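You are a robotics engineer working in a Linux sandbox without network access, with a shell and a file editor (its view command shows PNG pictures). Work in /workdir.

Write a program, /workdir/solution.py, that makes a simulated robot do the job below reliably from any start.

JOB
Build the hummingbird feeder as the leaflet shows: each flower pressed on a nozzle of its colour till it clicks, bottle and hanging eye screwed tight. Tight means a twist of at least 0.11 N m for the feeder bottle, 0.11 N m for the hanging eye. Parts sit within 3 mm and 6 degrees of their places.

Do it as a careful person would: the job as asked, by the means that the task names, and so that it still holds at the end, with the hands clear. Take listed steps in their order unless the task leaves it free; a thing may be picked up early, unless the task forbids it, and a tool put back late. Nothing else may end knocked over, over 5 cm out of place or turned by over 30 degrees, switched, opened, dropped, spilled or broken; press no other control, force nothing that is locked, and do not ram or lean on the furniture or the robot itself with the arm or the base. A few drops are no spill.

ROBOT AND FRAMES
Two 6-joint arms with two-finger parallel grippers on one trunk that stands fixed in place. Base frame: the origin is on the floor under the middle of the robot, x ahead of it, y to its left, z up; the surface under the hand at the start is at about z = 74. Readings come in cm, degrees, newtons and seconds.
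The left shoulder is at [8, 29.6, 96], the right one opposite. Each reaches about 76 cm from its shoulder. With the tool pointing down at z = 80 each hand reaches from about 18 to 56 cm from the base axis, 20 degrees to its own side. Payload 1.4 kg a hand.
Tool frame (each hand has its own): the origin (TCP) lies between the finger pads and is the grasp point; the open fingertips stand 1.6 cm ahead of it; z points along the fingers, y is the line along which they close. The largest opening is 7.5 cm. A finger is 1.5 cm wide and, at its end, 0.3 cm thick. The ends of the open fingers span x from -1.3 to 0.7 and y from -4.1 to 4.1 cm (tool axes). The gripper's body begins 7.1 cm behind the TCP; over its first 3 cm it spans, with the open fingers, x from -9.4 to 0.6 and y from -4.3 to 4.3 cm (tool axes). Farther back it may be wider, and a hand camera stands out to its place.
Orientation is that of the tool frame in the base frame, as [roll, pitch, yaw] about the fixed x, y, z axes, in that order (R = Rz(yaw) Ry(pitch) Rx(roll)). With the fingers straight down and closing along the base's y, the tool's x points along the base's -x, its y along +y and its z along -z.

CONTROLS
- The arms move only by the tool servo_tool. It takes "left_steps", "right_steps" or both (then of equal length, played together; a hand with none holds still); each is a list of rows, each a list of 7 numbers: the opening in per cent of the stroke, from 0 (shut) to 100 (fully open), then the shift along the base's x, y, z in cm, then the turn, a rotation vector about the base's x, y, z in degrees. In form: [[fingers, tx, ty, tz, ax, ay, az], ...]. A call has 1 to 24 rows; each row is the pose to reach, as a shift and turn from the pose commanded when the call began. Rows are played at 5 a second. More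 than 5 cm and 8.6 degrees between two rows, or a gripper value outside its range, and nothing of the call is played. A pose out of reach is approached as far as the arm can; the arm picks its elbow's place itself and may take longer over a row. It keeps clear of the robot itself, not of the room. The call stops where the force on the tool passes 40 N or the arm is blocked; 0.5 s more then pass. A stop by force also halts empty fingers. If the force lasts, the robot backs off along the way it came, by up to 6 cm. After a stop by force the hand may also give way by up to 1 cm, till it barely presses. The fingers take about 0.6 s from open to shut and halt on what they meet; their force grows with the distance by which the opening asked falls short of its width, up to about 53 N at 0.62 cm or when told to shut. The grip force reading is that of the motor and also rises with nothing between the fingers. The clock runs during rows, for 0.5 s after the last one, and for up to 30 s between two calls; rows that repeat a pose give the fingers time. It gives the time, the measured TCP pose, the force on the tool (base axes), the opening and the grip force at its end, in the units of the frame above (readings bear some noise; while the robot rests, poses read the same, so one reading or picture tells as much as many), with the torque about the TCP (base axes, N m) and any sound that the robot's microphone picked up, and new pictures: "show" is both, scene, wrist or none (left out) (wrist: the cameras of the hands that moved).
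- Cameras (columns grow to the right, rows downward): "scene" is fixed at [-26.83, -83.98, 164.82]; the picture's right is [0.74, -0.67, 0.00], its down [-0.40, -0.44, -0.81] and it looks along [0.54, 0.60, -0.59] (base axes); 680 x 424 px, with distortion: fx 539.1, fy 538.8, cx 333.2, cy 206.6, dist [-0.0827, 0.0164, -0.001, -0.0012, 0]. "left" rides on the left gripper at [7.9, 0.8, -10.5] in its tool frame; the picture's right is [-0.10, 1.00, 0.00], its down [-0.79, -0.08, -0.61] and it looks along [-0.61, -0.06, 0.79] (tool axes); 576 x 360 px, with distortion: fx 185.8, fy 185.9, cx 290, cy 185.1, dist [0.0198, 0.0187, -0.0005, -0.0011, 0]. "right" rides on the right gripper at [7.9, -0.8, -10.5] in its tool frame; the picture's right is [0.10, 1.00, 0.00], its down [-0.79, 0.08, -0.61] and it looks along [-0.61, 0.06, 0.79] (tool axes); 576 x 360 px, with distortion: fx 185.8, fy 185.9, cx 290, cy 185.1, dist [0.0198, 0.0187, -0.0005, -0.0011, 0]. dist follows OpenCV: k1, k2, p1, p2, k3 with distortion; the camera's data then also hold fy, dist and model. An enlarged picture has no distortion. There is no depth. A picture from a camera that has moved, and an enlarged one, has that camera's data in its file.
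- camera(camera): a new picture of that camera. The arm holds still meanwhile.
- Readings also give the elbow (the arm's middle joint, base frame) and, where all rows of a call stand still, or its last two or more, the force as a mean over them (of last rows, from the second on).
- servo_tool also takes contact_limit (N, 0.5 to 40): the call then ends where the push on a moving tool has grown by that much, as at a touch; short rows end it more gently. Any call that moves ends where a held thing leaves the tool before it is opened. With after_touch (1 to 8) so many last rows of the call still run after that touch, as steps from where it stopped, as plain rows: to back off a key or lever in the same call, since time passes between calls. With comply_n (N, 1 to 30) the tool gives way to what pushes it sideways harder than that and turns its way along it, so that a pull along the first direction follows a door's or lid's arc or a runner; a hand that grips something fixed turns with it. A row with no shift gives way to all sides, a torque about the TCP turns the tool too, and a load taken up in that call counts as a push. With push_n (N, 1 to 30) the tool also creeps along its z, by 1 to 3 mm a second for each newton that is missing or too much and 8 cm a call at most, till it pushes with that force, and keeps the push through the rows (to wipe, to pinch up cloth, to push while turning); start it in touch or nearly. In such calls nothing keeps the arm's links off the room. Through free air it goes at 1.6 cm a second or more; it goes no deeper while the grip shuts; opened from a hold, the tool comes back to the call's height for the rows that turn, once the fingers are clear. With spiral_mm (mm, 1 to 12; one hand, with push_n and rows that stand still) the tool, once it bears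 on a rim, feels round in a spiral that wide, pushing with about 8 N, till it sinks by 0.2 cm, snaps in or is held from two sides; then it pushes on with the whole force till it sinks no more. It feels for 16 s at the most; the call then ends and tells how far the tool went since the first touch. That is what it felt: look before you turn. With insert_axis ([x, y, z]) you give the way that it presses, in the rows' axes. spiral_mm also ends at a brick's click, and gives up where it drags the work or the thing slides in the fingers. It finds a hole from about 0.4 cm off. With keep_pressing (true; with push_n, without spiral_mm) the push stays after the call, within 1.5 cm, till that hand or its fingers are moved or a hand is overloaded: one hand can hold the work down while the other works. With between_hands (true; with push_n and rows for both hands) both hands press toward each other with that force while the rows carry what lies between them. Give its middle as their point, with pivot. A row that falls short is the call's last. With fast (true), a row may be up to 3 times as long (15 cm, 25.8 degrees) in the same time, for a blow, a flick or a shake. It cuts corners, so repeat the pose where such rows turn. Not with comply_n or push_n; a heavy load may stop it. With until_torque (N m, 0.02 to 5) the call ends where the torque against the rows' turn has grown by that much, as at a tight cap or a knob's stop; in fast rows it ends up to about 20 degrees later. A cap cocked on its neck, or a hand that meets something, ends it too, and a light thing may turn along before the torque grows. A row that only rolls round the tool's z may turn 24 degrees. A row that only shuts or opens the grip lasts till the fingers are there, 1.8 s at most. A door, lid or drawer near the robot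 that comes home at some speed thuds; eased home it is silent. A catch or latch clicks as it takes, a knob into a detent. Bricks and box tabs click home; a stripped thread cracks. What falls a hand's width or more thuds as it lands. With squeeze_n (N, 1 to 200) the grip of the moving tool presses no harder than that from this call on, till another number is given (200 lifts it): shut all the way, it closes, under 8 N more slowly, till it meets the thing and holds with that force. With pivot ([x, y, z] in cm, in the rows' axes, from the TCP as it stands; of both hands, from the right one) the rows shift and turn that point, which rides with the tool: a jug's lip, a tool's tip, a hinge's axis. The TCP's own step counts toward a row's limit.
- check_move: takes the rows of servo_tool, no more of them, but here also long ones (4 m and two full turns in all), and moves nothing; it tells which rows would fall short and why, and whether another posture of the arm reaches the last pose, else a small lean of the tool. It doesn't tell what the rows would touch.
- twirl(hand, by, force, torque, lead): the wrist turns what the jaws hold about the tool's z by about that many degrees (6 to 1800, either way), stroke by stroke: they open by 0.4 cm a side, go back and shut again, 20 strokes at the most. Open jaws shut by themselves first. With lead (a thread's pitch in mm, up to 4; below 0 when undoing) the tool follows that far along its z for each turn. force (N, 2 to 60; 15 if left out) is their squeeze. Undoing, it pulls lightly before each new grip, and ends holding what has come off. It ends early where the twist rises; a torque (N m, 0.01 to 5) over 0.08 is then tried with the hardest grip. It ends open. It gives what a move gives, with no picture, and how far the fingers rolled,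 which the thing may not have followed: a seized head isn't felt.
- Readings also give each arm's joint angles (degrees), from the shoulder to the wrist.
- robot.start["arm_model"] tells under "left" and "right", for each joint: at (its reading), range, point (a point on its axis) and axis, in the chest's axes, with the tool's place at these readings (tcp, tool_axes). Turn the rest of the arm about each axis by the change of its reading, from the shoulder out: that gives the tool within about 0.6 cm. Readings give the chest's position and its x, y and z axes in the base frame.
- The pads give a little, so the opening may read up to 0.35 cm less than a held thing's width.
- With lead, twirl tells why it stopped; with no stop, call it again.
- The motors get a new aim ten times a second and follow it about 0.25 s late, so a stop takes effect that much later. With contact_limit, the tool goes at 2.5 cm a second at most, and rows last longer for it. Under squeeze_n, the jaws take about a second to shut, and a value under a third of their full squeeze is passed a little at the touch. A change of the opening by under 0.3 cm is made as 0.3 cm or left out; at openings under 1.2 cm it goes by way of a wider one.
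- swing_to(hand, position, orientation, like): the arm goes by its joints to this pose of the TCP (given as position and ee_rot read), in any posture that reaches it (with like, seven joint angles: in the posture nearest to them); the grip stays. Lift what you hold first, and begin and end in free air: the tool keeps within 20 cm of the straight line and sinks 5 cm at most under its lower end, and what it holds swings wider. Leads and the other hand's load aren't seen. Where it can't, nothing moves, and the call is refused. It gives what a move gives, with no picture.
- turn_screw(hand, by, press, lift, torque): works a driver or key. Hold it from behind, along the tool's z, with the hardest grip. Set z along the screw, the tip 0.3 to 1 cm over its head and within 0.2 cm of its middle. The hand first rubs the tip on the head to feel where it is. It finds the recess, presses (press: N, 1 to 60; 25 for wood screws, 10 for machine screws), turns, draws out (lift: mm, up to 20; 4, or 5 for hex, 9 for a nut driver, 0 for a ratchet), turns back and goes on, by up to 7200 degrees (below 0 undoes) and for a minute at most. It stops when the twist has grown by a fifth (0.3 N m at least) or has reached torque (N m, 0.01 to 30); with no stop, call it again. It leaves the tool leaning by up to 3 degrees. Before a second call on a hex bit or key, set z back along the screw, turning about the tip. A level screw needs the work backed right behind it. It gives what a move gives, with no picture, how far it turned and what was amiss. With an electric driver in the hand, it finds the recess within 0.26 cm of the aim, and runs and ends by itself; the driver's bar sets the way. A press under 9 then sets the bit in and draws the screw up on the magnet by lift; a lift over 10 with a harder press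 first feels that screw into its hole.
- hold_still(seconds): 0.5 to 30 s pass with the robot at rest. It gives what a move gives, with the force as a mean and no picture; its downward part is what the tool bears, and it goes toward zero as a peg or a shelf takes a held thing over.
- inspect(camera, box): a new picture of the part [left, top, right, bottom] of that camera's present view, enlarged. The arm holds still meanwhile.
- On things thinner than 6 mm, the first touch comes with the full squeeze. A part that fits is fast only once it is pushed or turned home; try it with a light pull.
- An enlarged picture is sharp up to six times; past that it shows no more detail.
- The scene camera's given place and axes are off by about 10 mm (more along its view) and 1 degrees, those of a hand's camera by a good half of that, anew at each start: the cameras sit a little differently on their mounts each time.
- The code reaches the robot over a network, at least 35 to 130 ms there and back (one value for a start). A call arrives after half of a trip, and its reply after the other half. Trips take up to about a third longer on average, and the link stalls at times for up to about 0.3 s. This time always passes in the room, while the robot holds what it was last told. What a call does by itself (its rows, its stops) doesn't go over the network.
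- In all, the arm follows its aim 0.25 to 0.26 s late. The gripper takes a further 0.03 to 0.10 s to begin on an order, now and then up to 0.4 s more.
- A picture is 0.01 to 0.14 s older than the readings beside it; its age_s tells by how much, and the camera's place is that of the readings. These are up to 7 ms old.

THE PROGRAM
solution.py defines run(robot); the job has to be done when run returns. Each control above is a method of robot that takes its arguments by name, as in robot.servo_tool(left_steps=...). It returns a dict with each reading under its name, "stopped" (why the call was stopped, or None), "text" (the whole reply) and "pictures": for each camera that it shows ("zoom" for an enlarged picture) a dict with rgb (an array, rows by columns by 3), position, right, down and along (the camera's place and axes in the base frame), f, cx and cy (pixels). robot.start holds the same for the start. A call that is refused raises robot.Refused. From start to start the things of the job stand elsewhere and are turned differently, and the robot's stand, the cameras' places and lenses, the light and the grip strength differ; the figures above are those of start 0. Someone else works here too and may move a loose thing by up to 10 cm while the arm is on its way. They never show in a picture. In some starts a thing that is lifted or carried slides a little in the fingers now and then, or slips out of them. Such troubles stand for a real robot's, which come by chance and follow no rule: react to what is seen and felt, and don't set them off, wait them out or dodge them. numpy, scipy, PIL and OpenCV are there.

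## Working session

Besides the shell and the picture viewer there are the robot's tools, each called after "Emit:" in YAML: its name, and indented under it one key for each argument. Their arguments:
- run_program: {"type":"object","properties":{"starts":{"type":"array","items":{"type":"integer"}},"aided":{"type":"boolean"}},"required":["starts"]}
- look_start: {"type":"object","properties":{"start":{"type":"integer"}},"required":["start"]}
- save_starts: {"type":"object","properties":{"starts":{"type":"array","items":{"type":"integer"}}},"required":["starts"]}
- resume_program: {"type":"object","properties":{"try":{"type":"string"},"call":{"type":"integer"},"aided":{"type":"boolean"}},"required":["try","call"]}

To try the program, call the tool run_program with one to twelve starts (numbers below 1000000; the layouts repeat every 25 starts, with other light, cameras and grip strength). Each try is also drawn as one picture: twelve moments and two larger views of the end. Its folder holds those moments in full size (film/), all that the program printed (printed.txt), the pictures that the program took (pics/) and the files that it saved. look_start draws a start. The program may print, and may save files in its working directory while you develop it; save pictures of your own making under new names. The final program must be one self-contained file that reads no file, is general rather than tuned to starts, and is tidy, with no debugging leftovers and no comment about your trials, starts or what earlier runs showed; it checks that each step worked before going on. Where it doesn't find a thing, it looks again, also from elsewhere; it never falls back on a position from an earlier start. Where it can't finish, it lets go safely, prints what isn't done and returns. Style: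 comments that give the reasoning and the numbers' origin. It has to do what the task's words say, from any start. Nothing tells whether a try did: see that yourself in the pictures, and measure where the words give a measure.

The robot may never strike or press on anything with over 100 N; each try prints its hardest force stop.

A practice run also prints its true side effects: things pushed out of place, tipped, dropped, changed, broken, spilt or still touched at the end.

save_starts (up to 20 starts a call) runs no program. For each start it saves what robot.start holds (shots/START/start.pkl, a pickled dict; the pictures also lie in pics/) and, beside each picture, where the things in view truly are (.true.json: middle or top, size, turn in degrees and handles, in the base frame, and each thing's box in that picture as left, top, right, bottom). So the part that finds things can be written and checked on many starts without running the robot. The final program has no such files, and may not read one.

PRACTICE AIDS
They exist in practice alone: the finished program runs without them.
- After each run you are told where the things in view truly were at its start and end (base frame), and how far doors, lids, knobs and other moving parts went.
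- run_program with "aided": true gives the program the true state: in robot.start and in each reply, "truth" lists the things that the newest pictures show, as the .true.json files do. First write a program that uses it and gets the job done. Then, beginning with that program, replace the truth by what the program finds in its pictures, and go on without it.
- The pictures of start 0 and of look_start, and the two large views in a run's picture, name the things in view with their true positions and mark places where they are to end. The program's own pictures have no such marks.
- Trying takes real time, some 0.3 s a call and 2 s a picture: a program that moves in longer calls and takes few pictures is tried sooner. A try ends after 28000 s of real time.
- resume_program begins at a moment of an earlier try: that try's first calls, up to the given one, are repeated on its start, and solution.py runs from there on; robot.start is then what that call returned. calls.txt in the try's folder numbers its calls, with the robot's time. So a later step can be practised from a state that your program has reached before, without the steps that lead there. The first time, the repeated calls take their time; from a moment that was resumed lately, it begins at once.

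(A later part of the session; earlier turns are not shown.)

```bash
cd /workdir; cat src/60_bench.py src/65_survey.py
```

```text
# ------------------------------------------------- looking and finding room

# About how many cm the hand moves for a degree of each joint.
JOINT_SWEEP = np.array([.8, .7, .55, .4, .3, .2])
# The leaflet stands at the far side of the table, no nearer than this, and leans back by 1 in 2.
LEAFLET_X = 70
# The room to keep on the way from table, platform, things and leaflet. Over the table it is more
# than the small parts are high, in case one has been moved unseen.
WAY_ROOM = np.array([4.5, 2, 2, 0])
# The share of an outline that must lie on edges. A part that is elsewhere gets a quarter at most; one
# that is there gets two thirds or more, but in the shadow of hand or hood only about a half.
CLEAR, FAINT = 0.55, 0.36


class Bench:
    """The robot at its table: what it believes, how it looks, and how it gets about."""

    def __init__(self, robot):
        self.robot, self.beliefs = robot, Beliefs()
        self.left, self.right = self.arms = [Arm(robot, self.beliefs, side) for side in SIDE]
        self.scene = Camera(self.beliefs, 'scene', None, picture_pose(robot.start['pictures']['scene']), 1.2, 1.0)
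        self.lenses = {camera.name: View(robot.start['pictures'][camera.name], camera)
                       for camera in (self.scene, self.left.camera, self.right.camera)}
        parts = [BASIN, COVER, HOOD, BOTTLE, CUP, EYE] + [YELLOW_FLOWER] * 3 + [WHITE_FLOWER] * 3
        self.things = [Thing(self.beliefs, part) for part in parts]
        self.basin, self.cover, self.hood, self.bottle, self.cup, self.eye, *self.flowers = self.things
        self.dish = Thing(self.beliefs, DISH)
        self.things.append(self.dish)
        self.random = np.random.default_rng(0)

    def other(self, arm):
        return self.right if arm is self.left else self.left

    def family(self, thing):
        """A thing with all that it rests on and all that rests on those, the lowest one first."""
        root = [t for t in [thing] + thing.carriers() if isinstance(t, Thing)][-1]
        return [root] + [t for t in self.things if root in t.carriers()]

    def lens(self, camera):
        """The camera's plain view as it would be now, for working out what it would show."""
        view = self.lenses[camera.name]
        view.T = camera.pose()
        return view

    def picture(self, camera, points=None):
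        """A new picture, enlarged to the given points if there are any."""
        if points is None:
            return View(self.robot.camera(camera=camera.name)['pictures'][camera.name], camera)
        lens = self.lens(camera)
        pixels = np.clip(lens.pixels(points), 0, lens.size)
        # Beyond 6 times, or 32 pixels to the cm, there is no more detail than the shapes have.
        least = max(1 / 6, lens.scale(np.mean(points, 0)) / 32)
        half = lens.size / 2 * np.clip(((np.ptp(pixels, axis=0) + 12) / lens.size).max(), least, 1)
        middle = np.clip((pixels.min(0) + pixels.max(0)) / 2, half, lens.size - half)
        box = np.r_[middle - half, middle + half].astype(int).tolist()
        return View(self.robot.inspect(camera=camera.name, box=box)['pictures']['zoom'], camera)

    def bodies(self, camera, without=()):
        """All that may stand before or behind a thing in that camera's pictures."""
        bodies = [(thing.part.solids, thing.pose()) for thing in self.things if thing.known and thing not in without]
        for arm in self.arms:
            bodies += arm.bodies(with_links=arm is not camera.parent)
        return bodies + [([PLATFORM], np.eye(4))]

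    def match(self, view, thing, seen=None):
        """Fit a thing's outline in a view, within what is believed of both."""
        view.T = view.camera.pose()
        effect, doubt = self.beliefs.doubt(thing, view.camera, thing.about)
        # No single picture is trusted beyond 0.2 mm and a sixth of a pixel, or 0.3 % in depth.
        ray = thing.middle - view.place
        doubt[:3, :3] += np.eye(3) * (0.02 + 0.16 / view.scale(thing.middle)) ** 2 + np.outer(ray, ray) * 0.003 ** 2
        doubt[3:, 3:] += np.eye(3) * 0.2 ** 2
        others = self.bodies(view.camera, [thing])
        return effect, Fit(view, thing.part.solids, thing.about, thing.pose(), doubt, others, seen)

    def measure(self, view, thing, shaded=False):
        """Learn from a thing's outline in a view; false if it is not there."""
        effect, fit = self.match(view, thing)
        shaded = shaded or thing.parent in self.arms or (fit.count > 120 and len(self.family(thing)) > 1)
        if fit.quality < (FAINT if shaded else CLEAR) or fit.surprise > 5.5:
            return False
        self.beliefs.learn(effect, fit)
        return True

    def measure_all(self, view, things):
        """Measure those things that the view takes in, large ones first; returns those seen."""
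        things = [t for t in things if t.known and t.tracked and view.shows(view.pixels(t.middle), -3 * view.scale(t.middle))]
        things.sort(key=lambda t: -t.part.radius * view.scale(t.middle))
        seen = [thing for thing in things if self.measure(view, thing)]
        if self.cover in things and self.cover.parent is self.basin and self.turn_cover(view):
            self.measure(view, self.cover)
        return seen

    def turn_cover(self, view):
        """Set the cover's believed turn by the colours of its nozzles and flowers; true if it was wrong.

        The outline alone fits every 60 degrees, with yellow and white exchanged. What a hand
        hides is known well enough only for its own camera.
        """
        if any(arm is not view.camera.parent and length(arm.place - self.cover.place) < 15 for arm in self.arms):
            return False
        riders, points, colours = [flower for flower in self.flowers if flower.parent is self.cover], [], []
        for k in range(6):
            place, colour = nozzle_place(k), (YELLOW, WHITE)[k % 2]
            taken = any(length((flower.local()[:3, 3] - place)[:2]) < 2 for flower in riders)
            points += [place + circle(radius, 2.0 * taken, 8) for radius in (0.8, 1.35)] + [place[None] @ rz(30).T]
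            colours += [colour] * 8 + [colour if taken else RED] * 8 + [RED]
        turns = np.arange(0, 360, 5)
        points = np.vstack([apply(self.cover.pose() @ pose(R=rz(turn)), np.vstack(points)) for turn in turns])
        pixels, view.T = view.pixels(points), view.camera.pose()
        before = cast(self.bodies(view.camera, [self.cover, *riders]), view.place, unit(points - view.place))[0]
        free = (view.shows(pixels) & (before > length(points - view.place))).reshape(len(turns), -1)
        if free.mean() < 0.45:
            return False
        seen, expected = sample(view.tints, pixels.reshape(len(turns), -1, 2))[..., :2], TINT[colours, :2]
        fits = np.array([unit((tints[ok] - tints[ok].mean(0)).ravel()) @ unit((expected[ok] - expected[ok].mean(0)).ravel())
                         for tints, ok in zip(seen, free)])
        if fits.max() < max(0.6, fits[[-1, 0, 1]].max() + 0.12):
            return False
        self.cover.put(self.basin, self.cover.local() @ pose(R=rz(turns[fits.argmax()])), [.08, .08, .05, .3, .3, 4])
        return True

    def look(self, camera, thing):
        """Measure a thing in a picture that is enlarged to it; false if it is not there."""
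        view = self.picture(camera, apply(thing.pose(), thing.about + 1.15 * (thing.part.skin - thing.about)))
        return self.measure(view, thing, thing.part.colour in (WHITE, PINK) and camera is not self.scene)

    def find_fingers(self, arm):
        """The camera sits up to a cm off its given place: fit it to the fingers that it sees."""
        hand = Node(self.beliefs, arm, np.eye(4), np.zeros(6))
        seen = 0
        for opening in (FULL_GAP, 2.5):
            arm.grip(opening)
            view = self.picture(arm.camera, apply(arm.pose(), grid([-3, 1.5], [-opening / 2 - 2.5, opening / 2 + 2.5], [-2, 2])))
            effect, doubt = self.beliefs.doubt(hand, arm.camera, hand.about)
            doubt += np.diag([0.02] * 3 + [0.1] * 3) ** 2
            fit = Fit(view, finger_solids(arm.gap), hand.about, arm.pose(), doubt, [([PALM], arm.pose())])
            if fit.quality > CLEAR:
                self.beliefs.learn(effect, fit)
                seen += 1
        return seen == 2

    def obstacles(self, arm, ignore=()):
        """(pose inverse, bulk cylinders) of all that this arm and its load must not touch.

        A lost thing counts at its last place while it is searched for, as it is likely to be near.
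        """
        return [(inverse(t.pose()), t.part.bulk) for t in self.things if t not in ignore and arm not in t.carriers()]

    def load(self, arm):
        """Points on all that the arm carries, in its tool frame."""
        back = inverse(arm.pose())
        return np.vstack([np.zeros((0, 3))] + [apply(back @ t.pose(), t.part.skin) for t in self.things if arm in t.carriers()])

    def room(self, arm, T, obstacles, points=np.zeros((0, 3))):
        """How far hand, forearm and more points of the tool frame are from the table, the
        platform, the obstacles and the leaflet."""
        elbow, pitch = skeleton(arm.side, joints_for(arm.side, T))[0][1:3]
        radii = np.r_[HAND_BALLS[:, 3], np.full(7, 4.0), np.zeros(len(points))]
        points = np.vstack([apply(T, HAND_BALLS[:, :3]), np.linspace(elbow, pitch, 7), apply(T, points)])
        height = points[:, 2] - TABLE_Z
        plate = np.maximum(PLATFORM.corners.min(0) - points, points - PLATFORM.corners.max(0))
        gaps = np.array([height, length(np.maximum(plate, 0)) - 0.5, LEAFLET_X + 0.5 * height - points[:, 0]])
        return np.insert((gaps - radii).min(1), 2, distance_to(obstacles, points, radii))

    def route(self, arm, T, wanted):
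        """Joint readings on a way to T that keeps the `wanted` room, or None.

        Where the straight way is barred, trees grow from both ends till they meet (RRT-connect).
        """
        obstacles = self.obstacles(arm)
        points = np.vstack([self.load(arm)] + [finger_points(gap) for gap in (arm.gap, arm.opening or arm.gap)])
        start, goal, ends = arm.q, arm.joints(T), [arm.pose(), T]
        rooms = [self.room(arm, end, obstacles, points) for end in ends]

        def free(q):
            # Near either end, the need grows from the room that this end has.
            here = arm.pose(q=q)
            needs = [room - 0.3 + 0.25 * length(here[:3, 3] - end[:3, 3]) for room, end in zip(rooms, ends)]
            return (self.room(arm, here, obstacles, points) >= np.min([wanted, *needs], 0)).all()

        def steps(a, b):
            return np.linspace(a, b, int(2 + length((b - a) * JOINT_SWEEP) / 1.5))[1:]

        def grow(tree, target):
            way = min(tree, key=lambda way: length((way[-1] - target) * JOINT_SWEEP))
            for k, q in enumerate(itertools.takewhile(free, steps(way[-1], target))):
                way = way + [q]
                if k % 3 == 2:
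                    tree.append(way)
            return way

        trees, halfway = [[[start]], [[goal]]], forward(arm.side, (start + goal) / 2)
        arches = [goal] + [joints_for(arm.side, shifted(halfway, rise * UP)) for rise in (3, 6, 10, 15)]
        for k in range(300):
            anywhere = start + self.random.random() * (goal - start) + self.random.normal(size=6) * min(3 + k, 25)
            first = grow(trees[k % 2], np.clip(arches[k] if k < len(arches) else anywhere, JOINT_LOW + 1, JOINT_HIGH - 1))
            second = grow(trees[1 - k % 2], first[-1])
            if np.allclose(first[-1], second[-1]):
                way = (first + second[::-1])[::-1 if k % 2 else 1]
                for _ in range(40 if k else 0):
                    i, j = sorted(self.random.integers(len(way), size=2))
                    cut = list(steps(way[i], way[j]))
                    if len(cut) < j - i and all(map(free, cut)):
                        way[i + 1:j + 1] = cut
                return way[2:-1:2] + [goal] if k else [goal]
        return None

    def travel(self, arm, T):
        way = self.route(arm, T, WAY_ROOM) or self.route(arm, T, WAY_ROOM / 2)
        if way is None:
            raise Trouble(f'there is no free way for the {arm.side} hand')
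        arm.refuge, back = None, way[-2::-1] + [arm.q]
        try:
            arm.follow(way)
            if length(arm.place - T[:3, 3]) > 2:
                raise Blocked(f'the {arm.side} hand did not get where it should')
        except Blocked:
            arm.follow(back, push=0)
            raise

    def park(self, arm):
        """Out to the side, clear of the other arm and of the scene camera's view."""
        T = pose([16, 55 * SIDE[arm.side], 99], hand_axes(70 * SIDE[arm.side]))
        if length(arm.place - T[:3, 3]) > 3:
            self.travel(arm, T)

    def take_turn(self, arm):
        """Only one arm at a time works over the table."""
        self.park(self.other(arm))


def distance_to(obstacles, points, radii=0.0):
    least = np.inf
    for back, bulk in obstacles:
        local = apply(back, points)
        out = length(local[:, :2])[:, None] - bulk[:, 0]
        over = np.maximum(bulk[:, 1] - local[:, 2:], local[:, 2:] - bulk[:, 2])
        gaps = np.hypot(np.maximum(out, 0), np.maximum(over, 0)) + np.minimum(np.maximum(out, over), 0)
        least = min(least, (gaps.min(1) - radii).min())
    return least


# ------------------------------------------------------- finding the parts

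# Six overlapping patches of the table, each enough for one enlarged picture.
PATCHES = [grid([x - 19, x + 19], [y - 23, y + 23], [TABLE_Z]) for x in (35, 65) for y in (-39, 0, 39)]
# Places from which a hand looks over the table: bearing from the arm's foot (counted outwards),
# distance, height and tilt. The first three take in all that the arm can reach.
LOOKOUTS = [(-40, 36, 97, 5), (-5, 42, 99, 15), (25, 34, 97, 0),
            (-25, 46, 90, 10), (10, 46, 90, 10), (-60, 42, 97, 0), (0, 26, 95, -10), (-15, 56, 90, 25)]


class Survey(Bench):

    def missing(self):
        return [thing for thing in self.things if not thing.found and thing is not self.dish]

    def search(self, view, wanted, heaped):
        """Search a view for things of one kind, either on the open table or `heaped` on and against
        other things; returns those that were found."""
        part, found = wanted[0].part, []
        for place in blobs(view, part, apply(wanted[0].rests[-1], part.middle)[2])[:10]:
            # A patch belongs to the thing that was right there, else to one that is missing, else
            # to the nearest one, which someone may have moved by 10 cm.
            claims = {t: length((t.middle - place)[:2]) if t.found else 3.5 for t in wanted if t not in found}
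            thing = min(claims, key=claims.get, default=None)
            if thing is None or claims[thing] > 14 or view.scale(place) < (6 if part is EYE else 3.3):
                continue
            family, ray = self.family(thing), unit(place - view.place)
            others, obstacles = self.bodies(view.camera, family), self.obstacles(None, family)
            (distance,), (colour,), _ = cast(others, view.place, ray[None])
            crowded = colour != GROUND or distance_to(obstacles, place[None]) < 0.5
            if crowded != heaped or colour in (UNKNOWN, DARK) or colour == part.colour != RED:
                continue
            lift = heaped * max(0, view.place[2] + distance * ray[2] - TABLE_Z) * UP
            riders = [(t.part.solids, inverse(thing.pose()) @ t.pose()) for t in family[1:]]
            score, T, rest = max((sighting(view, part, shifted(rest, lift), place, others, riders, 10 if heaped else 2)
                                  for rest in thing.rests), key=lambda sighted: sighted[0])
            # The feeder is like nothing else, but its flowers may have turned with it.
            if score > LEAST_SCORE[part] - 0.3 * bool(riders) - 0.1 * heaped:
                self.adopt(view, thing, T, rest)
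                found.append(thing)
        return found

    def adopt(self, view, thing, T, rest):
        """Believe that a thing is where the view seems to show it at T, in a rest unless it may lean on another thing."""
        upright = abs(rest[2, 2]) > 0.99
        rested = pose(R=rz(heading(T[:3, 0] * rest[0, 0] if upright else T[:3, 2]))) @ rest
        middle = apply(rested, thing.about)
        rested = shifted(rested, view.at_height(view.pixels(apply(T, thing.about)), middle[2]) - middle)
        family = self.family(thing)
        if len(family) == 1 and distance_to(self.obstacles(None, family), apply(rested, thing.part.skin)) < 0.5:
            thing.put(None, rested, [10, 10, 1, 10, 10, 20])
        else:
            thing.put(None, rested, on_table(10, 20, upright))
            thing.rests = [min(RESTS[thing.part], key=lambda other: abs(other[2, 2] - rest[2, 2]))]
        effect, fit = self.match(view, thing, T)
        if fit.count:
            self.beliefs.learn(effect, fit)

    def update(self, view, heaped=False):
        """Measure all that a view shows, and search it for what is missing or has been moved."""
        seen = self.measure_all(view, self.things)
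        if heaped and self.cover.parent is self.basin:
            self.turn_cover(view)
        for part in LEAST_SCORE:
            loose = self.missing() if heaped else [t for t in self.things if t.parent is None and t not in seen]
            wanted = [thing for thing in loose if thing.part is part]
            if wanted:
                view.T = view.camera.pose()
                seen += self.search(view, wanted, heaped)

    def sweep(self, camera, only_missing=True, heaped=False):
        """Go over the table with a camera: one plain picture, then patch by patch."""
        if camera is not self.scene:
            self.update(self.picture(camera), heaped)
        for patch in PATCHES:
            lens = self.lens(camera)
            if (self.missing() or not only_missing) and lens.shows(lens.pixels(patch.mean(0))):
                self.update(self.picture(camera, patch), heaped)

    def look_out(self, arm, lookout):
        """Take the hand to a lookout; false if the feeder is in the way there."""
        bearing, distance, z, tilt = lookout
        bearing *= SIDE[arm.side]
        T = pose(arm.foot[:3, 3] * [1, 1, 0] + rz(bearing) @ [distance, 0, z], hand_axes(bearing, tilt))
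        if self.room(arm, T, self.obstacles(arm), finger_points(FULL_GAP))[2] < 3:
            return False
        self.take_turn(arm)
        self.travel(arm, T)
        return True

    def survey(self):
        """Find all parts, and with their help the errors of arms and cameras."""
        for arm in self.arms:
            self.park(arm)
        self.sweep(self.scene, only_missing=False)
        for arm in self.arms[::-1]:
            fingers_seen = False
            for lookout in LOOKOUTS[:3]:
                self.look_out(arm, lookout)
                fingers_seen = fingers_seen or self.find_fingers(arm)
                self.update(self.picture(arm.camera))
            if not fingers_seen:
                raise Trouble(f'the {arm.side} camera does not show its fingers')
        self.hunt()

    def hunt(self):
        """Look from more and more places until no part is missing; at last also on top of other things."""
        arms = sorted(self.arms, key=lambda arm: -arm.place[0])
        for lookouts, heaped in ((LOOKOUTS[:3], False), (LOOKOUTS[3:], False), (LOOKOUTS, True)):
            for arm in arms:
                for lookout in lookouts:
                    if self.missing() and self.look_out(arm, lookout):
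                        self.sweep(arm.camera, heaped=heaped)
                        self.sweep(self.scene, heaped=heaped)
            for thing in self.missing():
                thing.rests = RESTS[thing.part]
        if self.missing():
            raise Trouble(f'the {self.missing()[0].name} is nowhere to be seen')
```

```bash
cd /workdir; cat src/40_beliefs.py src/50_arm.py
```

```text
# ----------------------------------------------------------------- beliefs

class Beliefs:
    """One Kalman filter over the errors of arms and cameras and the poses of all parts.

    Its nodes (Scene, Arm, Lens, Thing) each own some of its numbers, and give pose(x) in the
    base frame for any value x of all of them.
    """

    def __init__(self):
        self.x, self.P = np.zeros(0), np.zeros((0, 0))

    def add(self, deviation, mean=0.0):
        own = np.arange(len(deviation)) + len(self.x)
        self.x, self.P = np.r_[self.x, np.zeros(len(own)) + mean], np.pad(self.P, (0, len(own)))
        self.P[own, own] = np.square(deviation)
        return own

    def fade(self, own, keep, covariance):
        """Keep a share of what is known about some numbers, and add new doubt to them."""
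        self.x[own] *= keep
        self.P[own] *= keep
        self.P[:, own] *= keep
        self.P[np.ix_(own, own)] += covariance

    def doubt(self, node, observer, about):
        """How each number moves `node` as seen from `observer`, and the covariance of that."""
        used = np.unique(np.r_[node.numbers(), observer.numbers()])
        here, there = node.pose(), observer.pose()

        def apparent(values):
            x = self.x.copy()
            x[used] = values
            return change_between(here, there @ inverse(observer.pose(x)) @ node.pose(x), about)

        effect = np.zeros((6, len(self.x)))
        effect[:, used] = slopes(apparent, self.x[used])
        return effect, effect @ self.P @ effect.T

    def weigh(self, effect, surprise, noise):
        """Take in a measurement that is off its expected value by `surprise`."""
        gain = self.P @ effect.T @ np.linalg.inv(effect @ self.P @ effect.T + noise)
        self.x = self.x + gain @ surprise
        self.P = self.P - gain @ effect @ self.P

    def learn(self, effect, fit):
        """Take in a Fit, which has already weighed its picture against the doubt."""
        gain = self.P @ effect.T @ np.linalg.inv(fit.doubt)
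        self.x = self.x + gain @ fit.change
        self.P = self.P - gain @ (fit.doubt - fit.covariance) @ gain.T
        self.P = (self.P + self.P.T) / 2


class Node:
    """A pose T in the frame of a parent node (or the base frame), with six numbers for its error."""

    about = np.zeros(3)

    def __init__(self, beliefs, parent, T, deviation):
        self.beliefs, self.parent, self.T = beliefs, parent, T
        self.own = beliefs.add(deviation)

    def numbers(self):
        return self.own if self.parent is None else np.r_[self.own, self.parent.numbers()]

    def local(self, x=None):
        return nudged(self.T, (self.beliefs.x if x is None else x)[self.own], self.about)

    def pose(self, x=None):
        return self.local(x) if self.parent is None else self.parent.pose(x) @ self.local(x)

    @property
    def place(self):
        return self.pose()[:3, 3]


class Camera(Node):
    def __init__(self, beliefs, name, arm, T, shift, turn):
        super().__init__(beliefs, arm, T, [shift] * 3 + [turn] * 3)
        self.name = name


class Thing(Node):
    """A part on the table (no parent), in a hand (an Arm) or on the feeder (another Thing)."""

    def __init__(self, beliefs, part):
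        super().__init__(beliefs, None, np.eye(4), np.zeros(6))
        self.part, self.name, self.about = part, part.name, part.middle
        # `rests` are the ways in which it may be resting when it is searched for. Only things
        # whose shape and turn are well known are `tracked`, that is, measured in every picture.
        self.found, self.rests, self.tracked = False, RESTS[part][-1:] if part in (BOTTLE, EYE) else [STANDING], part is not DISH

    @property
    def known(self):
        return self.found and (not isinstance(self.parent, Thing) or self.parent.known)

    @property
    def middle(self):
        return apply(self.pose(), self.about)

    def carriers(self):
        """The things and the arm that this one rests on, nearest first."""
        above = self.parent.carriers() if isinstance(self.parent, Thing) else []
        return [] if self.parent is None else [self.parent] + above

    def put(self, parent, T, deviation):
        """Believe the thing at T in its parent's frame, forgetting where it was before."""
        self.found, self.parent, self.T = True, parent, T
        self.beliefs.fade(self.own, 0, self.covariance(deviation) + rolling(self.part, T) * (parent is None))

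    def lose(self):
        """It is somewhere else, and may have fallen over. The best guess is the table right below."""
        T = self.pose()
        self.put(None, shifted(T, (TABLE_Z - apply(T, self.part.skin)[:, 2].min()) * UP), np.zeros(6))
        self.found, self.rests = False, RESTS[self.part]

    def unsettle(self, deviation):
        self.beliefs.fade(self.own, 1, self.covariance(deviation))

    def covariance(self, deviation):
        keep = np.eye(6)
        if not self.part.period:
            keep[3:, 3:] -= np.outer(self.T[:3, 2], self.T[:3, 2])
        return keep @ np.diag(np.square(deviation)) @ keep


def on_table(shift, turn, upright=True):
    """The deviations of a thing that rests on the table: it slides and spins, and rocks if it lies."""
    return [shift, shift, 0.02, 0.15, 0.15, turn] if upright else [shift, shift, 0.05, 2, 2, turn]


# -------------------------------------------------------------------- arms

FULL_GAP = 7.5
EMPTY_GAP = 0.35  # half of the thinnest place that is gripped, the eye's ring
# N m per radian, from the force readings against the joints' lag behind their commands.
JOINT_STIFFNESS = np.array([80, 80, 80, 10, 10, 10])
# What may be wrong in an arm's readings, as (usual value, deviation): the joints' zeros, the
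# seat of its foot, the seat of the gripper, sag under its own weight, and a rest that changes
# with the posture. Together they make the 2 to 6 degrees that the readings are said to be off.
ARM_ERRORS = np.array([(0, 2.2)] * 6
                      + [(0, .8), (0, .8), (0, .6), (-.4, 1), (-1.3, 1), (0, 1)]
                      + [(.1, .15), (0, .15), (-.35, .15), (0, .5), (-.3, .5), (0, .5)]
                      + [(.3, .4), (.3, .4), (.5, .6), (.4, .5)]
                      + [(0, .1)] * 3 + [(0, .25)] * 3)
# The play in the gears, as the hand's camera shows it: yaw and shoulder trail their readings by this much.
BACKLASH = np.array([.15, .055, 0, 0, 0, 0])
# How far friction usually holds each joint behind its command, from the readings of free moves.
SLACK = np.array([.3, .85, .42, .38, .28, .35])
# The soft arm swings on after a sudden halt, so the last row of a fine move is split in these shares.
EASING = (.55, .82, .95)


class Arm:
    """One arm: where its tool truly is, and moves that allow for the joints' friction.

    A joint comes to rest behind its command by its `slack`, in the `way` it last moved, so that
    much is added to every command. Rows are relative to the last command, which cannot be read
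    and is lost at a stop; so each move through free air corrects both `command` and `slack`.
    """

    def __init__(self, robot, beliefs, side):
        self.robot, self.beliefs, self.side = robot, beliefs, side
        self.own = beliefs.add(ARM_ERRORS[:, 1], ARM_ERRORS[:, 0])
        self.foot = pose(arm_foot(side) - 6 * UP)
        self.way, self.lag = np.zeros(6), Beliefs()
        self.command_error, self.slack_error = self.lag.add([.4] * 3 + [.8] * 3), self.lag.add([.22] * 6)
        self.opening, self.held, self.width = FULL_GAP, None, 0.0
        self.home = False  # whether the held part is, or may be, fast on the feeder
        self.refuge = None  # the place in free air from which the tool has gone straight into close quarters
        self.command = self.aim = self.q = self.joints_read(robot.start)
        self.gap, self.twist = robot.start[side + '_finger_gap'], 0.0
        mount = inverse(forward(side, self.q)) @ picture_pose(robot.start['pictures'][side])
        self.camera = Camera(beliefs, side, self, mount, 0.5, 0.6)

    def joints_read(self, reply):
        turn = Rotation.from_euler('xyz', reply[self.side + '_ee_rot'], degrees=True).as_matrix()
        return joints_for(self.side, pose(reply[self.side + '_position'], turn))

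    def read(self, reply, ways=0):
        """Take in a reply; `ways` are the signs of those joints' last moves that took up all play."""
        q = self.joints_read(reply)
        q = np.clip(np.where(ways, q - ways, self.q), q - BACKLASH, q + BACKLASH)
        moved = length(q - self.q)
        keep = np.exp(-moved / 30) * (0.85 if moved > 0.2 else 1)
        self.beliefs.fade(self.own[22:], keep, (1 - keep ** 2) * np.diag(ARM_ERRORS[22:, 1] ** 2))
        # The last centimetre or two of reach that the readings show may not be there in truth.
        stretch = 0.06 * (min(q[2], 55) - min(self.q[2], 55)) * rz(q[0])[:, 0]
        self.beliefs.fade(self.own[22:25], 1, np.outer(stretch, stretch))
        # Sag and friction change with the load on the joints.
        keep = np.exp(-moved / 60)
        self.lag.fade(self.slack_error, keep, (1 - keep ** 2) * 0.22 ** 2 * np.eye(6))
        self.lag.fade(self.command_error, 1, (0.0015 * moved + 0.025) ** 2 * np.eye(6))
        self.q, self.gap, self.twist = q, reply[self.side + '_finger_gap'], reply[self.side + '_torque'][2]
        self.home = self.home or 'snap' in (reply.get('heard') or '')

    @property
    def slack(self):
        return np.clip(SLACK + self.lag.x[self.slack_error], 0.05, 1.6)

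    def numbers(self):
        return self.own

    def pose(self, x=None, q=None):
        """The true pose of the tool at the joint readings q."""
        errors, q = (self.beliefs.x if x is None else x)[self.own], self.q if q is None else q
        places, tool = skeleton(self.side, q)
        levers = (apply(tool, [-4, 0, -9.5]) - places) @ rz(q[0]) / 30
        q = q + errors[:6] + np.r_[0, errors[18:22] * [*levers[:3, 0], -levers[3, 1]], 0]
        T = self.foot @ pose(errors[6:9], rot(errors[9:12])) @ inverse(self.foot) @ forward(self.side, q)
        return nudged(T @ pose(errors[12:15], rot(errors[15:18])), errors[22:])

    @property
    def place(self):
        return self.pose()[:3, 3]

    def joints(self, T, rounds=2, most_lean=10):
        """The joint readings at which the tool truly has the pose T.

        High up or far out, wrist or elbow come to their ends; a steep tool then leans out a little, to keep its place.
        """
        q = joints_for(self.side, T)
        for _ in range(rounds):
            q = joints_for(self.side, T @ inverse(self.pose(q=q)) @ forward(self.side, q))
        for _ in range(most_lean):
            if q[3] > highest(q)[3] - 2 or (q[2] < JOINT_LOW[2] and T[2, 2] < -0.7):
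                T = nudged(T, np.r_[0, 0, 0, -rz(q[0])[:, 1]])
                q = joints_for(self.side, T @ inverse(self.pose(q=q)) @ forward(self.side, q))
        return q

    def bearing(self, point):
        return heading(point[:2] - self.foot[:2, 3])

    def distance(self, point):
        return length(point[..., :2] - self.foot[:2, 3])

    def bodies(self, with_links):
        solids = [(finger_solids(self.gap) + [PALM], self.pose())]
        if with_links:
            T = self.pose()
            chain = [self.foot[:3, 3] - 3 * UP, *skeleton(self.side, self.q)[0], apply(T, [-4.4, 0, -10])]
            links = [rod(a, b, 4.5) for a, b in zip(chain, chain[1:])]
            solids.append((links + [rod(apply(T, [0, 0, -12]), apply(T, CAMERA_PLACE), 1.8)], np.eye(4)))
        return solids

    def send(self, poses, ways=0, **options):
        """Play commanded poses as rows, in as many calls as it takes."""
        for first in range(0, len(poses), 24):
            start, batch = forward(self.side, self.command), poses[first:first + 24]
            rows = [[100 * self.opening / FULL_GAP, *change_between(start, T).tolist()] for T in batch]
            try:
                reply = self.robot.servo_tool(**{self.side + '_steps': rows}, **options)
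            except self.robot.Refused as refusal:
                self.aim = self.q
                raise Trouble(f'a move of the {self.side} hand was refused: {refusal}') from refusal
            self.read(reply, ways)
            self.command = joints_for(self.side, batch[-1])
            if reply['stopped'] or 'out of reach' in reply['text']:
                self.lag.fade(self.command_error, 1, np.eye(6))
            if reply['stopped']:
                self.command, self.aim, self.way = self.q, self.q, np.zeros(6)
            if self.held is not None and (self.gap < EMPTY_GAP or 'left the tool' in (reply['stopped'] or '')):
                self.miss_load()
            if reply['stopped']:
                raise Trouble(f'the {self.side} hand was stopped: {reply["stopped"]}')

    def miss_load(self):
        """The held thing has slipped out. It may stand between the fingers yet, so they are to leave it straight upwards."""
        thing, self.held, self.aim = self.held, None, self.q
        thing.lose()
        self.opening = min(FULL_GAP, self.width + 1.2)
        rise = TABLE_Z + thing.part.height + 2.5 - self.place[2]
        if rise > 0:
            self.refuge = self.place + rise * UP
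        raise Trouble(f'the {thing.name} has left the {self.side} hand')

    def follow(self, path, pace=3.5, push=None, eased=False, fast=False):
        """Go through the joint angles in `path`, at most `pace` cm and 7 degrees a row.

        `push` is the force in N with which the tool shall bear down meanwhile; it is 0 for a
        move that may end in a touch and None for one through free air.
        """
        poses, command, run = [forward(self.side, self.command)], self.command, np.zeros(6)
        for q in path:
            way = np.where(np.abs(q - self.aim) > 0.1, np.sign(q - self.aim), self.way)
            run = run * (way == self.way) + np.abs(q - self.aim)
            aim = np.clip(q + way * self.slack + self.strain(q, push), JOINT_LOW - 3, JOINT_HIGH - 0.4)
            poses += self.rows_between(command, aim, pace, 20 if fast else 7)
            command, self.aim, self.way = aim, q, way
        ways = self.way * (run > 0.5)
        end = [nudged(poses[-2], share * change_between(*poses[-2:])) for share in EASING if eased] + [poses[-1]] * 2
        self.send(poses[1:-1] + end, ways, **({'fast': True} if fast else {}))
        if push is None:
            self.aim = self.q
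            self.learn_lag(ways)

    def learn_lag(self, ways):
        """Correct the command and the slack of the joints that moved by where the tool has come to rest."""
        here, command = forward(self.side, self.q), forward(self.side, self.command)
        J = slopes(lambda q: change_between(here, forward(self.side, q)), self.q)
        effect = np.c_[np.eye(6), -J * ways]
        # Even the same move ends 1 mm and 0.15 degrees a joint apart; a joint at rest is anywhere in its slack.
        noise = np.diag([.1] * 3 + [.05] * 3) ** 2 + (J * np.where(ways, .15, 1.5 * self.slack) ** 2) @ J.T
        surprise = change_between(command, forward(self.side, self.q + ways * self.slack))
        # Friction alone keeps the tool within about a cm of where it is expected.
        if length(surprise[:3]) > 1.5 + 2.5 * np.sqrt(self.lag.P[:3, :3].diagonal().max()):
            self.lag.fade(self.command_error, 1, 0.5 * np.eye(6))
            raise Blocked(f'the {self.side} hand was held back by {length(surprise[:3]):.1f} cm')
        self.lag.weigh(effect, surprise, noise)
        self.command = joints_for(self.side, nudged(command, self.lag.x[self.command_error]))
        self.lag.x[self.command_error] = 0

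    def strain(self, q, push):
        """How far each joint's command must lead for a force straight down at the TCP."""
        if not push:
            return 0
        levers = slopes(lambda q: forward(self.side, q)[2, 3], q) * np.degrees(0.01)
        return np.degrees(-push * levers / JOINT_STIFFNESS)

    def rows_between(self, a, b, pace, turn=7):
        count = 1
        while True:
            poses = [forward(self.side, q) for q in np.linspace(a, b, count + 1)]
            steps = np.array([change_between(A, B) for A, B in zip(poses, poses[1:])])
            excess = max(length(steps[:, :3]).max() / pace, length(steps[:, 3:]).max() / turn)
            if excess <= 1:
                return poses[1:]
            count = int(count * excess) + 1

    def line(self, T):
        """Joint readings along the straight way to T."""
        start = self.pose(q=self.aim)
        change = change_between(start, T)
        count = int(1 + max(length(change[:3]) / 2, length(change[3:]) / 10))
        return [self.joints(nudged(start, change * (k + 1) / count)) for k in range(count)]

    def slide(self, T, pace=1.0, push=None, eased=False):
        self.follow(self.line(T), pace, push, eased)

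    def settle(self, T, onward, tolerance=0.12):
        """Come to T with every joint's slack taken up in the way it must move next, along `onward`."""
        for _ in range(4):
            q = self.joints(T)
            way = np.where(self.joints(shifted(T, onward)) >= q, 1, -1)
            self.follow([q - 0.7 * way, q], 1.5, eased=True)
            miss = self.place - T[:3, 3]
            if length(np.cross(miss, unit(onward))) < tolerance and length(miss) < 2.5 * tolerance:
                break

    def descend(self, T, pace=1.0):
        """Go straight to T, where the tool may touch something; what it falls short by is asked for once more."""
        way = unit(T[:3, 3] - self.place)
        self.slide(T, pace, 0, eased=True)
        short = (T[:3, 3] - self.place) @ way
        if short > 0.25:
            self.slide(shifted(T, way * min(short, 0.6)), pace, 0, eased=True)

    def relax(self):
        """Stop pressing on whatever the tool touches."""
        self.follow([self.q], push=0)

    def withdraw(self):
        self.slide(pose(self.refuge, self.pose()[:3, :3]), 1.5)
        self.refuge = None

    def grip(self, opening, **options):
        self.opening = float(np.clip(opening, 0, FULL_GAP))
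        self.send([forward(self.side, self.command)] * 3, **options)
```

```bash
cd /workdir; cat dev/harness.py dev/h2.py; cat dev/ed.py dev/off2.py
```

```text
# ================= development harness (never part of the final program) =================
import pickle, time, os, traceback, sys
np.set_printoptions(precision=2, suppress=True, linewidth=200)
PARTS={'basin':BASIN,'cover':COVER,'hood':HOOD,'bottle':BOTTLE,'cup':CUP,'eye':EYE,'dish':DISH}
def true_part(t):
    n=t['name'].split()[-1]
    if n=='flower': return WHITE_FLOWER if 'white' in t['name'] else YELLOW_FLOWER
    return PARTS.get(n)
def true_pose(t):
    n=t['name'].split()[-1]
    R=rz(t['yaw']-(90 if n=='eye' else 18 if n=='flower' else 0))@ry(t['tilt'])
    return pose(np.array(t['centre'])-R@[0,0,t['size'][2]/2],R)
class Tap:
    def __init__(s,robot,n=0): s.r,s.start,s.n,s.truth,s.clock,s.last=robot,robot.start,n,robot.start.get('truth'),0,robot.start
    def __getattr__(s,name):
        if name.startswith('__') or name=='r': raise AttributeError(name)
        if name=='Refused': return s.r.Refused
        f=getattr(s.r,name)
        def call(**kw):
            t=time.time(); r=f(**kw); s.n+=1; assert s.n<1700,'too many calls'; STAT[name]=STAT.get(name,np.zeros(2))+[1,time.time()-t]
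            if r.get('truth'): s.truth=r['truth']
            s.clock=r.get('clock',s.clock); s.last=r if 'left_force' in r or 'right_force' in r else s.last
            extra={k:v for k,v in r.items() if not k.startswith(('left_','right_','chest','clock','pictures','text','truth','stopped','taken')) and 'stops so far' not in k and 'stops so far' not in str(v) and 'times; it' not in k and 'joints allow' not in k}
            if name in('twirl','hold_still'):
                h=kw.get('hand','right'); print(f'   [{s.n}]',{k:v for k,v in kw.items() if 'steps' not in k},'z',r[h+'_position'][2],'F',r[h+'_force'],'T',r[h+'_torque'],'gap',r[h+'_finger_gap'],r[h+'_finger_force'])
            if r.get('stopped') or extra: print(f'   [{s.n}] {name}',r.get('stopped'),extra)
            return r
        return call
    def __getstate__(s): return dict(n=s.n)
STAT={}; LAGS=[]; SHOTS=[]; VERBOSE=[True]; TRACE=[True]
def overlay(view,fits,label):
    k=2 if view.focal[0]<300 else 1
    im=cv2.resize(view.raw[...,::-1],None,fx=k,fy=k,interpolation=cv2.INTER_CUBIC)
    for U,ok in fits:
        for u,o in zip(U,ok): cv2.circle(im,(int(((u[0]+.5)*k-.5)*16),int(((u[1]+.5)*k-.5)*16)),14,(0,255,0) if o else (255,0,255),-1,cv2.LINE_AA,4)
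    cv2.putText(im,label,(4,16),0,.55,(0,255,255),1); return im
def install(tap):
    os.makedirs('ov',exist_ok=True)
    v0=View.__init__; f0=Fit.__init__
    def vinit(s,picture,camera):
        v0(s,picture,camera); s.raw=picture['rgb']; s.picture=picture; s.n=tap.n; s.marks=[]
    def finit(s,view,solids,about,expected,doubt,others,seen=None):
        t=time.time(); f0(s,view,solids,about,expected,doubt,others,seen); STAT['fit']=STAT.get('fit',np.zeros(2))+[1,time.time()-t]
        name=next((p.name for p in (*PARTS.values(),YELLOW_FLOWER,WHITE_FLOWER) if p.solids is solids),'fingers')
        if s.count and seen is None and view.camera.name and sys._getframe(1).f_code.co_name=='match': SHOTS.append(dict(n=view.n,cam=view.camera.name,C=view.T.copy(),name=name,expected=expected,doubt=doubt,T=s.T,quality=s.quality,count=s.count,about=about,others=[(next((p.name for p in (*PARTS.values(),YELLOW_FLOWER,WHITE_FLOWER) if p.solids is b),None) or [(type(k).__name__,k.colour,getattr(k,'corners',None),getattr(k,'profile',None),getattr(k,'T',None)) for k in b],T) for b,T in others]))
        quiet=sys._getframe(1).f_code.co_name=='fit_near'
        if s.count and not quiet:
            o=s.outline()
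            if len(o):
                U=view.pixels(apply(s.T,o.local)); E,w=o.edges(U,2.); view.marks.append((U,(length(E-U)<s.tolerance*1.3)&(w>.3)))
                cv2.imwrite(f'ov/{view.n:04d}.jpg',overlay(view,view.marks,f'{view.n} {view.camera.name}'))
        if VERBOSE[0] and not quiet: print(f'      fit[{view.n}] {view.camera.name} {name} n{s.count} q{s.quality:.2f} s{s.surprise:.1f} d{s.change} sd{np.sqrt(np.diag(doubt))[:3]} -> {np.sqrt(np.diag(s.covariance))[:3] if s.count else 0}')
    s0=Arm.send
    def send(s,poses,ways=0,**o):
        s0(s,poses,ways,**o); r=tap.last; LAGS.append((tap.n,s.side,s.q,s.command,s.aim,ways,s.slack.copy(),sys._getframe(1).f_locals.get('push','x'),sys._getframe(2).f_code.co_name))
        if TRACE[0]:
            h=s.side; d=change_between(poses[-1],forward(h,s.q))
            print(f'   [{tap.n}] {h[0]} n{len(poses)} at{s.place} off{d[:3]} F{r[h+"_force"]} T{r[h+"_torque"]} g{s.gap}',o or '',r.get('heard') or '')
    Arm.send=send
    r0=Bench.route
    def route(s,arm,T,w):
        t=time.time(); way=r0(s,arm,T,w); STAT['route']=STAT.get('route',np.zeros(2))+[1,time.time()-t]
        if way is None or len(way)>1: print('   route',w,round(time.time()-t,1),way and (len(way),[forward(arm.side,q)[:3,3].astype(int).tolist() for q in way[::5]]))
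        return way
    Bench.route=route
    View.__init__=vinit; Fit.__init__=finit
def seed(job,tap,noise=.7):
    """start from the truth, blurred"""
    rng=np.random.default_rng(0); free=[t for t in job.things if not t.known]
    for t in tap.truth:
        part=true_part(t)
        if part is None:
            continue
        if any(k.part is part and k.known and length(k.middle-t['centre'])<3.5 for k in job.things): continue
        th=next((k for k in free if k.part is part),None)
        if th: free.remove(th); th.put(None,shifted(true_pose(t),np.r_[rng.normal(size=2)*noise,0]),on_table(1.,6) if part is not EYE else [1,1,.05,2,2,6])
def compare(job,tap):
    for t in tap.truth:
        part=true_part(t); c=[k for k in job.things if k.part is part and k.known]
        if c:
            k=min(c,key=lambda k:length(k.middle-t['centre'])); print('   ',k.name,'true',t['centre'],t['yaw'],t['tilt'],'err',k.middle-apply(true_pose(t),k.about),'axis',round(angle_between(k.pose()[:3,2],true_pose(t)[:3,2]),1))
def show_truth(tap,*names):
    print('   truth:','; '.join(f"{t['name']} {t['centre']} y{t['yaw']} t{t['tilt']}" for t in tap.truth or [] if any(n in t['name'] for n in names)))
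def snap(job,tap,label,camera=None,points=None):
    v=job.picture(camera or job.scene,points); cv2.imwrite(f'ov/{v.n:04d}.jpg',overlay(v,[],f'{v.n} {label}')); return v
def freeze(job):
    for v in job.lenses.values(): v.rgb=v.tints=v.raw=None
    for a in job.arms: a.reply={k:v for k,v in a.reply.items() if k!='pictures'}
def state_of(job):
    def ref(o): return None if o is None else ('arm',o.side) if isinstance(o,Arm) else ('thing',job.things.index(o))
    def plain(o): return {k:v for k,v in vars(o).items() if k in('q','opening','slack','bias','way','command','aim','gap','T','own','rests')}
    return dict(x=job.beliefs.x,P=job.beliefs.P,scene=job.scene.T,extra={k:v for k,v in vars(job).items() if isinstance(v,(int,float,bool,str,np.ndarray))},
        arms=[(plain(a),a.camera.T,ref(a.held)) for a in job.arms],things=[(plain(t),ref(t.parent),{k:v for k,v in vars(t).items() if isinstance(v,(int,float,bool))}) for t in job.things])
def restore(job,S):
    def deref(r): return None if r is None else getattr(job,r[1]) if r[0]=='arm' else job.things[r[1]]
    job.beliefs.x,job.beliefs.P,job.scene.T=S['x'],S['P'],S['scene']
    if len(S['things'])==12: job.dish.own=job.beliefs.add(np.zeros(6))
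    pass; vars(job).update(S['extra'])
    for a,(d,T,h) in zip(job.arms,S['arms']): vars(a).update(d); a.aim=d.get('aim',a.q); a.camera.T=T; a.held=deref(h)
    for t,(d,p,e) in zip(job.things,S['things']): vars(t).update(d); vars(t).update(e); t.parent=deref(p); t.T=np.eye(4) if t.T is None else t.T
def checkpoint(job,tap,name):
    S=state_of(job); S['n']=tap.n; S['pictures']=job.first_pictures
    pickle.dump(S,open(f'cp_{name}.pkl','wb')); print(f'CHECKPOINT {name} call {tap.n} clock {tap.clock}')
def begin(robot,cls,resume=None):
    tap=Tap(robot); install(tap)
    if resume:
        S=pickle.load(open(resume,'rb')); tap.start=dict(robot.start); tap.start['pictures']=S['pictures']; tap.n=S['n']
        for side in SIDE:
            for k,v in (('_torque',[0,0,0]),('_ee_rot',[180,0,180]),('_position',[30,20*SIDE[side],96]),('_finger_gap',7.5)): tap.start.setdefault(side+k,v)
    job=cls(tap); job.first_pictures=tap.start['pictures']
    if resume: restore(job,S)
    return job,tap
def run(robot):
    import sys
    t=time.time(); out=sys.stdout; sys.stdout=open('log.txt','w',buffering=1); err=''
    try: experiment(robot)
    except Exception: err=traceback.format_exc()[-900:]; print(err)
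    print('stat',{k:v.round().tolist() for k,v in STAT.items()},'real',round(time.time()-t))
    pickle.dump([k for k in SHOTS if k['count']],open('shots.pkl','wb'))
    pickle.dump(LAGS,open('lags.pkl','wb'))
    sys.stdout=out; print(err or ''.join(open('log.txt').readlines()[-2:]))

# ---- whole-job harness
import io
class Pk(pickle.Pickler):
    def persistent_id(s,o):
        if isinstance(o,Tap): return ('tap',)
        if isinstance(o,Part): return ('g',next(k for k,v in globals().items() if v is o))
        if isinstance(o,type) and globals().get(o.__name__) is o and o.__name__!='Rotation': return ('g',o.__name__)
        if isinstance(o,np.ndarray):
            if o is STANDING: return ('g','STANDING')
            if o.ndim==3 and o.size>10000: return ('none',)
class Un(pickle.Unpickler):
    def persistent_load(s,p): return s.tap if p[0]=='tap' else None if p[0]=='none' else globals()[p[1]]
def save_job(job,tap,name,left):
    with open(f'cp_{name.replace(" ","_")}.pkl','wb') as f: Pk(f).dump((job,tap.n,left))
def load_job(path,tap):
    u=Un(open(path,'rb')); u.tap=tap; job,n,left=u.load()
    if tap is not None: tap.n=n
    return job,left
def truth_of(tap,thing):
    c=[t for t in tap.truth or [] if true_part(t) is thing.part]
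    return min(c,key=lambda t:length(thing.middle-t['centre'])) if c else None
def rel_err(tap,a,b):
    ta,tb=truth_of(tap,a),truth_of(tap,b)
    if not(ta and tb): return ''
    A,B=true_pose(ta),true_pose(tb)
    return f'err{(a.place-b.place)-(A[:3,3]-B[:3,3])} tilt{ta["tilt"]}'
def trace(cls,name,after=None):
    f=getattr(cls,name)
    def g(s,*a,**k):
        tap=s.robot; desc=' '.join(getattr(x,'name',None) or getattr(x,'side',None) or (f'{x.thing.name} slant{x.slant:.0f} tilt{angle_between(x.T[:3,2],-UP):.0f} at{x.T[:3,3].round().astype(int)}' if isinstance(x,Grasp) else '') for x in a)
        if after is None: print(f'  [{tap.n}] {name} {desc}')
        r=f(s,*a,**k)
        if after: print(f'  [{tap.n}] {name} {desc}',after(s,tap,r,*a))
        return r
    setattr(cls,name,g)
def instrument():
    for n in('pick','fetch','draw','pinch','recover','put_away','regrip'): trace(Assembly,n)
    trace(Assembly,'close_on',lambda s,tap,r,arm,g:f'gap {arm.gap}')
    trace(Assembly,'carry',lambda s,tap,r,arm,g:f'q{arm.q.round().astype(int)} tilt{angle_between(arm.pose()[:3,2],-UP):.0f} slid{s.beliefs.x[arm.held.own]}')
    trace(Assembly,'align',lambda s,tap,r,arm,goal,seat,*a:f'off{s.offset(arm,goal,seat)} '+rel_err(tap,arm.held,goal.host))
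    for n in('slip_on','press_on','touch_on'): trace(Assembly,n,lambda s,tap,r,arm,goal,seat,aim:f'{r} off{s.offset(arm,goal,seat)} F{tap.last[arm.side+"_force"]} '+(rel_err(tap,arm.held,goal.host) if arm.held.part in THREADS else ''))
    trace(Assembly,'tighten',lambda s,tap,r,*a:f'twist {r:.3f}')
    f0=Bench.turn_cover
    def tc(s,v):
        r=f0(s,v)
        if r: print('  cover turned',v.n)
        return r
    Bench.turn_cover=tc
    trace(Assembly,'height_of',lambda s,tap,r,arm,t:f'{r:.2f} '+rel_err(tap,t,t.parent))
    trace(Assembly,'set_down',lambda s,tap,r,*a:'')
    trace(Assembly,'stroke',lambda s,tap,r,arm,thing,host,push:f'push{push} {r} z{arm.place[2]:.2f} {s.turned[BOTTLE]}/{s.turned[EYE]}')
def whole(robot,resume=None,stop=None):
    tap=Tap(robot); install(tap); instrument()
    if resume: job,left=load_job(resume,tap)
    else: job=Assembly(tap); left=len(job.steps())
    steps=job.steps()[-left:]
    while steps:
        name=steps[0][0]; print('STEP',name,'call',tap.n,'clock',tap.clock)
        if not job.attempt(*steps[0]): break
        steps.pop(0); save_job(job,tap,name,len(steps)); print('DONE',name,'call',tap.n)
        if name.startswith('find') and tap.truth: compare(job,tap)
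        if name==stop: break
    if not steps or name!=stop: job.clear_hands()
    job.picture(job.scene,apply(job.basin.pose(),grid([-9,9],[-9,9],[0,25])))
    print('END left:',[s[0] for s in steps],'calls',tap.n,'clock',tap.clock)
def edit(p,*pairs):
    p='/workdir/'+p; s=open(p).read()
    for a,b in pairs:
        assert s.count(a)==1,(p,a,s.count(a))
        s=s.replace(a,b)
    open(p,'w').write(s)
def between(p,a,b,new):
    p='/workdir/'+p; s=open(p).read(); assert s.count(a)==1,(p,a,s.count(a)); i=s.index(a); j=s.index(b,i+1) if b else len(s)
    open(p,'w').write(s[:i]+new+s[j:])
import json,glob,pickle
exec(open('/workdir/solution.py').read())
from PIL import Image
def pic(run,n):
    calls=[int(l.split()[0]) for l in open(f'/workdir/runs/{run}/calls.txt') if l.split()[-1] in('inspect','camera')]
    fs=[f for f in sorted(glob.glob(f'/workdir/runs/{run}/pics/*.png'),key=lambda f:int(f.split('/')[-1].split('_')[0])) if '/000_' not in f]
    f=fs[calls.index(n)-len(calls)]; d=json.load(open(f[:-4]+'.json')); d['rgb']=np.array(Image.open(f).convert('RGB')); return d
def state(run,cp,n):
    job,_=load_job(f'/workdir/runs/{run}/cp_{cp}.pkl',None)
    lags=pickle.load(open(f'/workdir/runs/{run}/lags.pkl','rb')); shots=pickle.load(open(f'/workdir/runs/{run}/shots.pkl','rb'))
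    for a in job.arms:
        l=[k for k in lags if k[0]<=n and k[1]==a.side]
        if l: a.q=l[-1][2]
    return job,[s for s in shots if s['n']==n]
```

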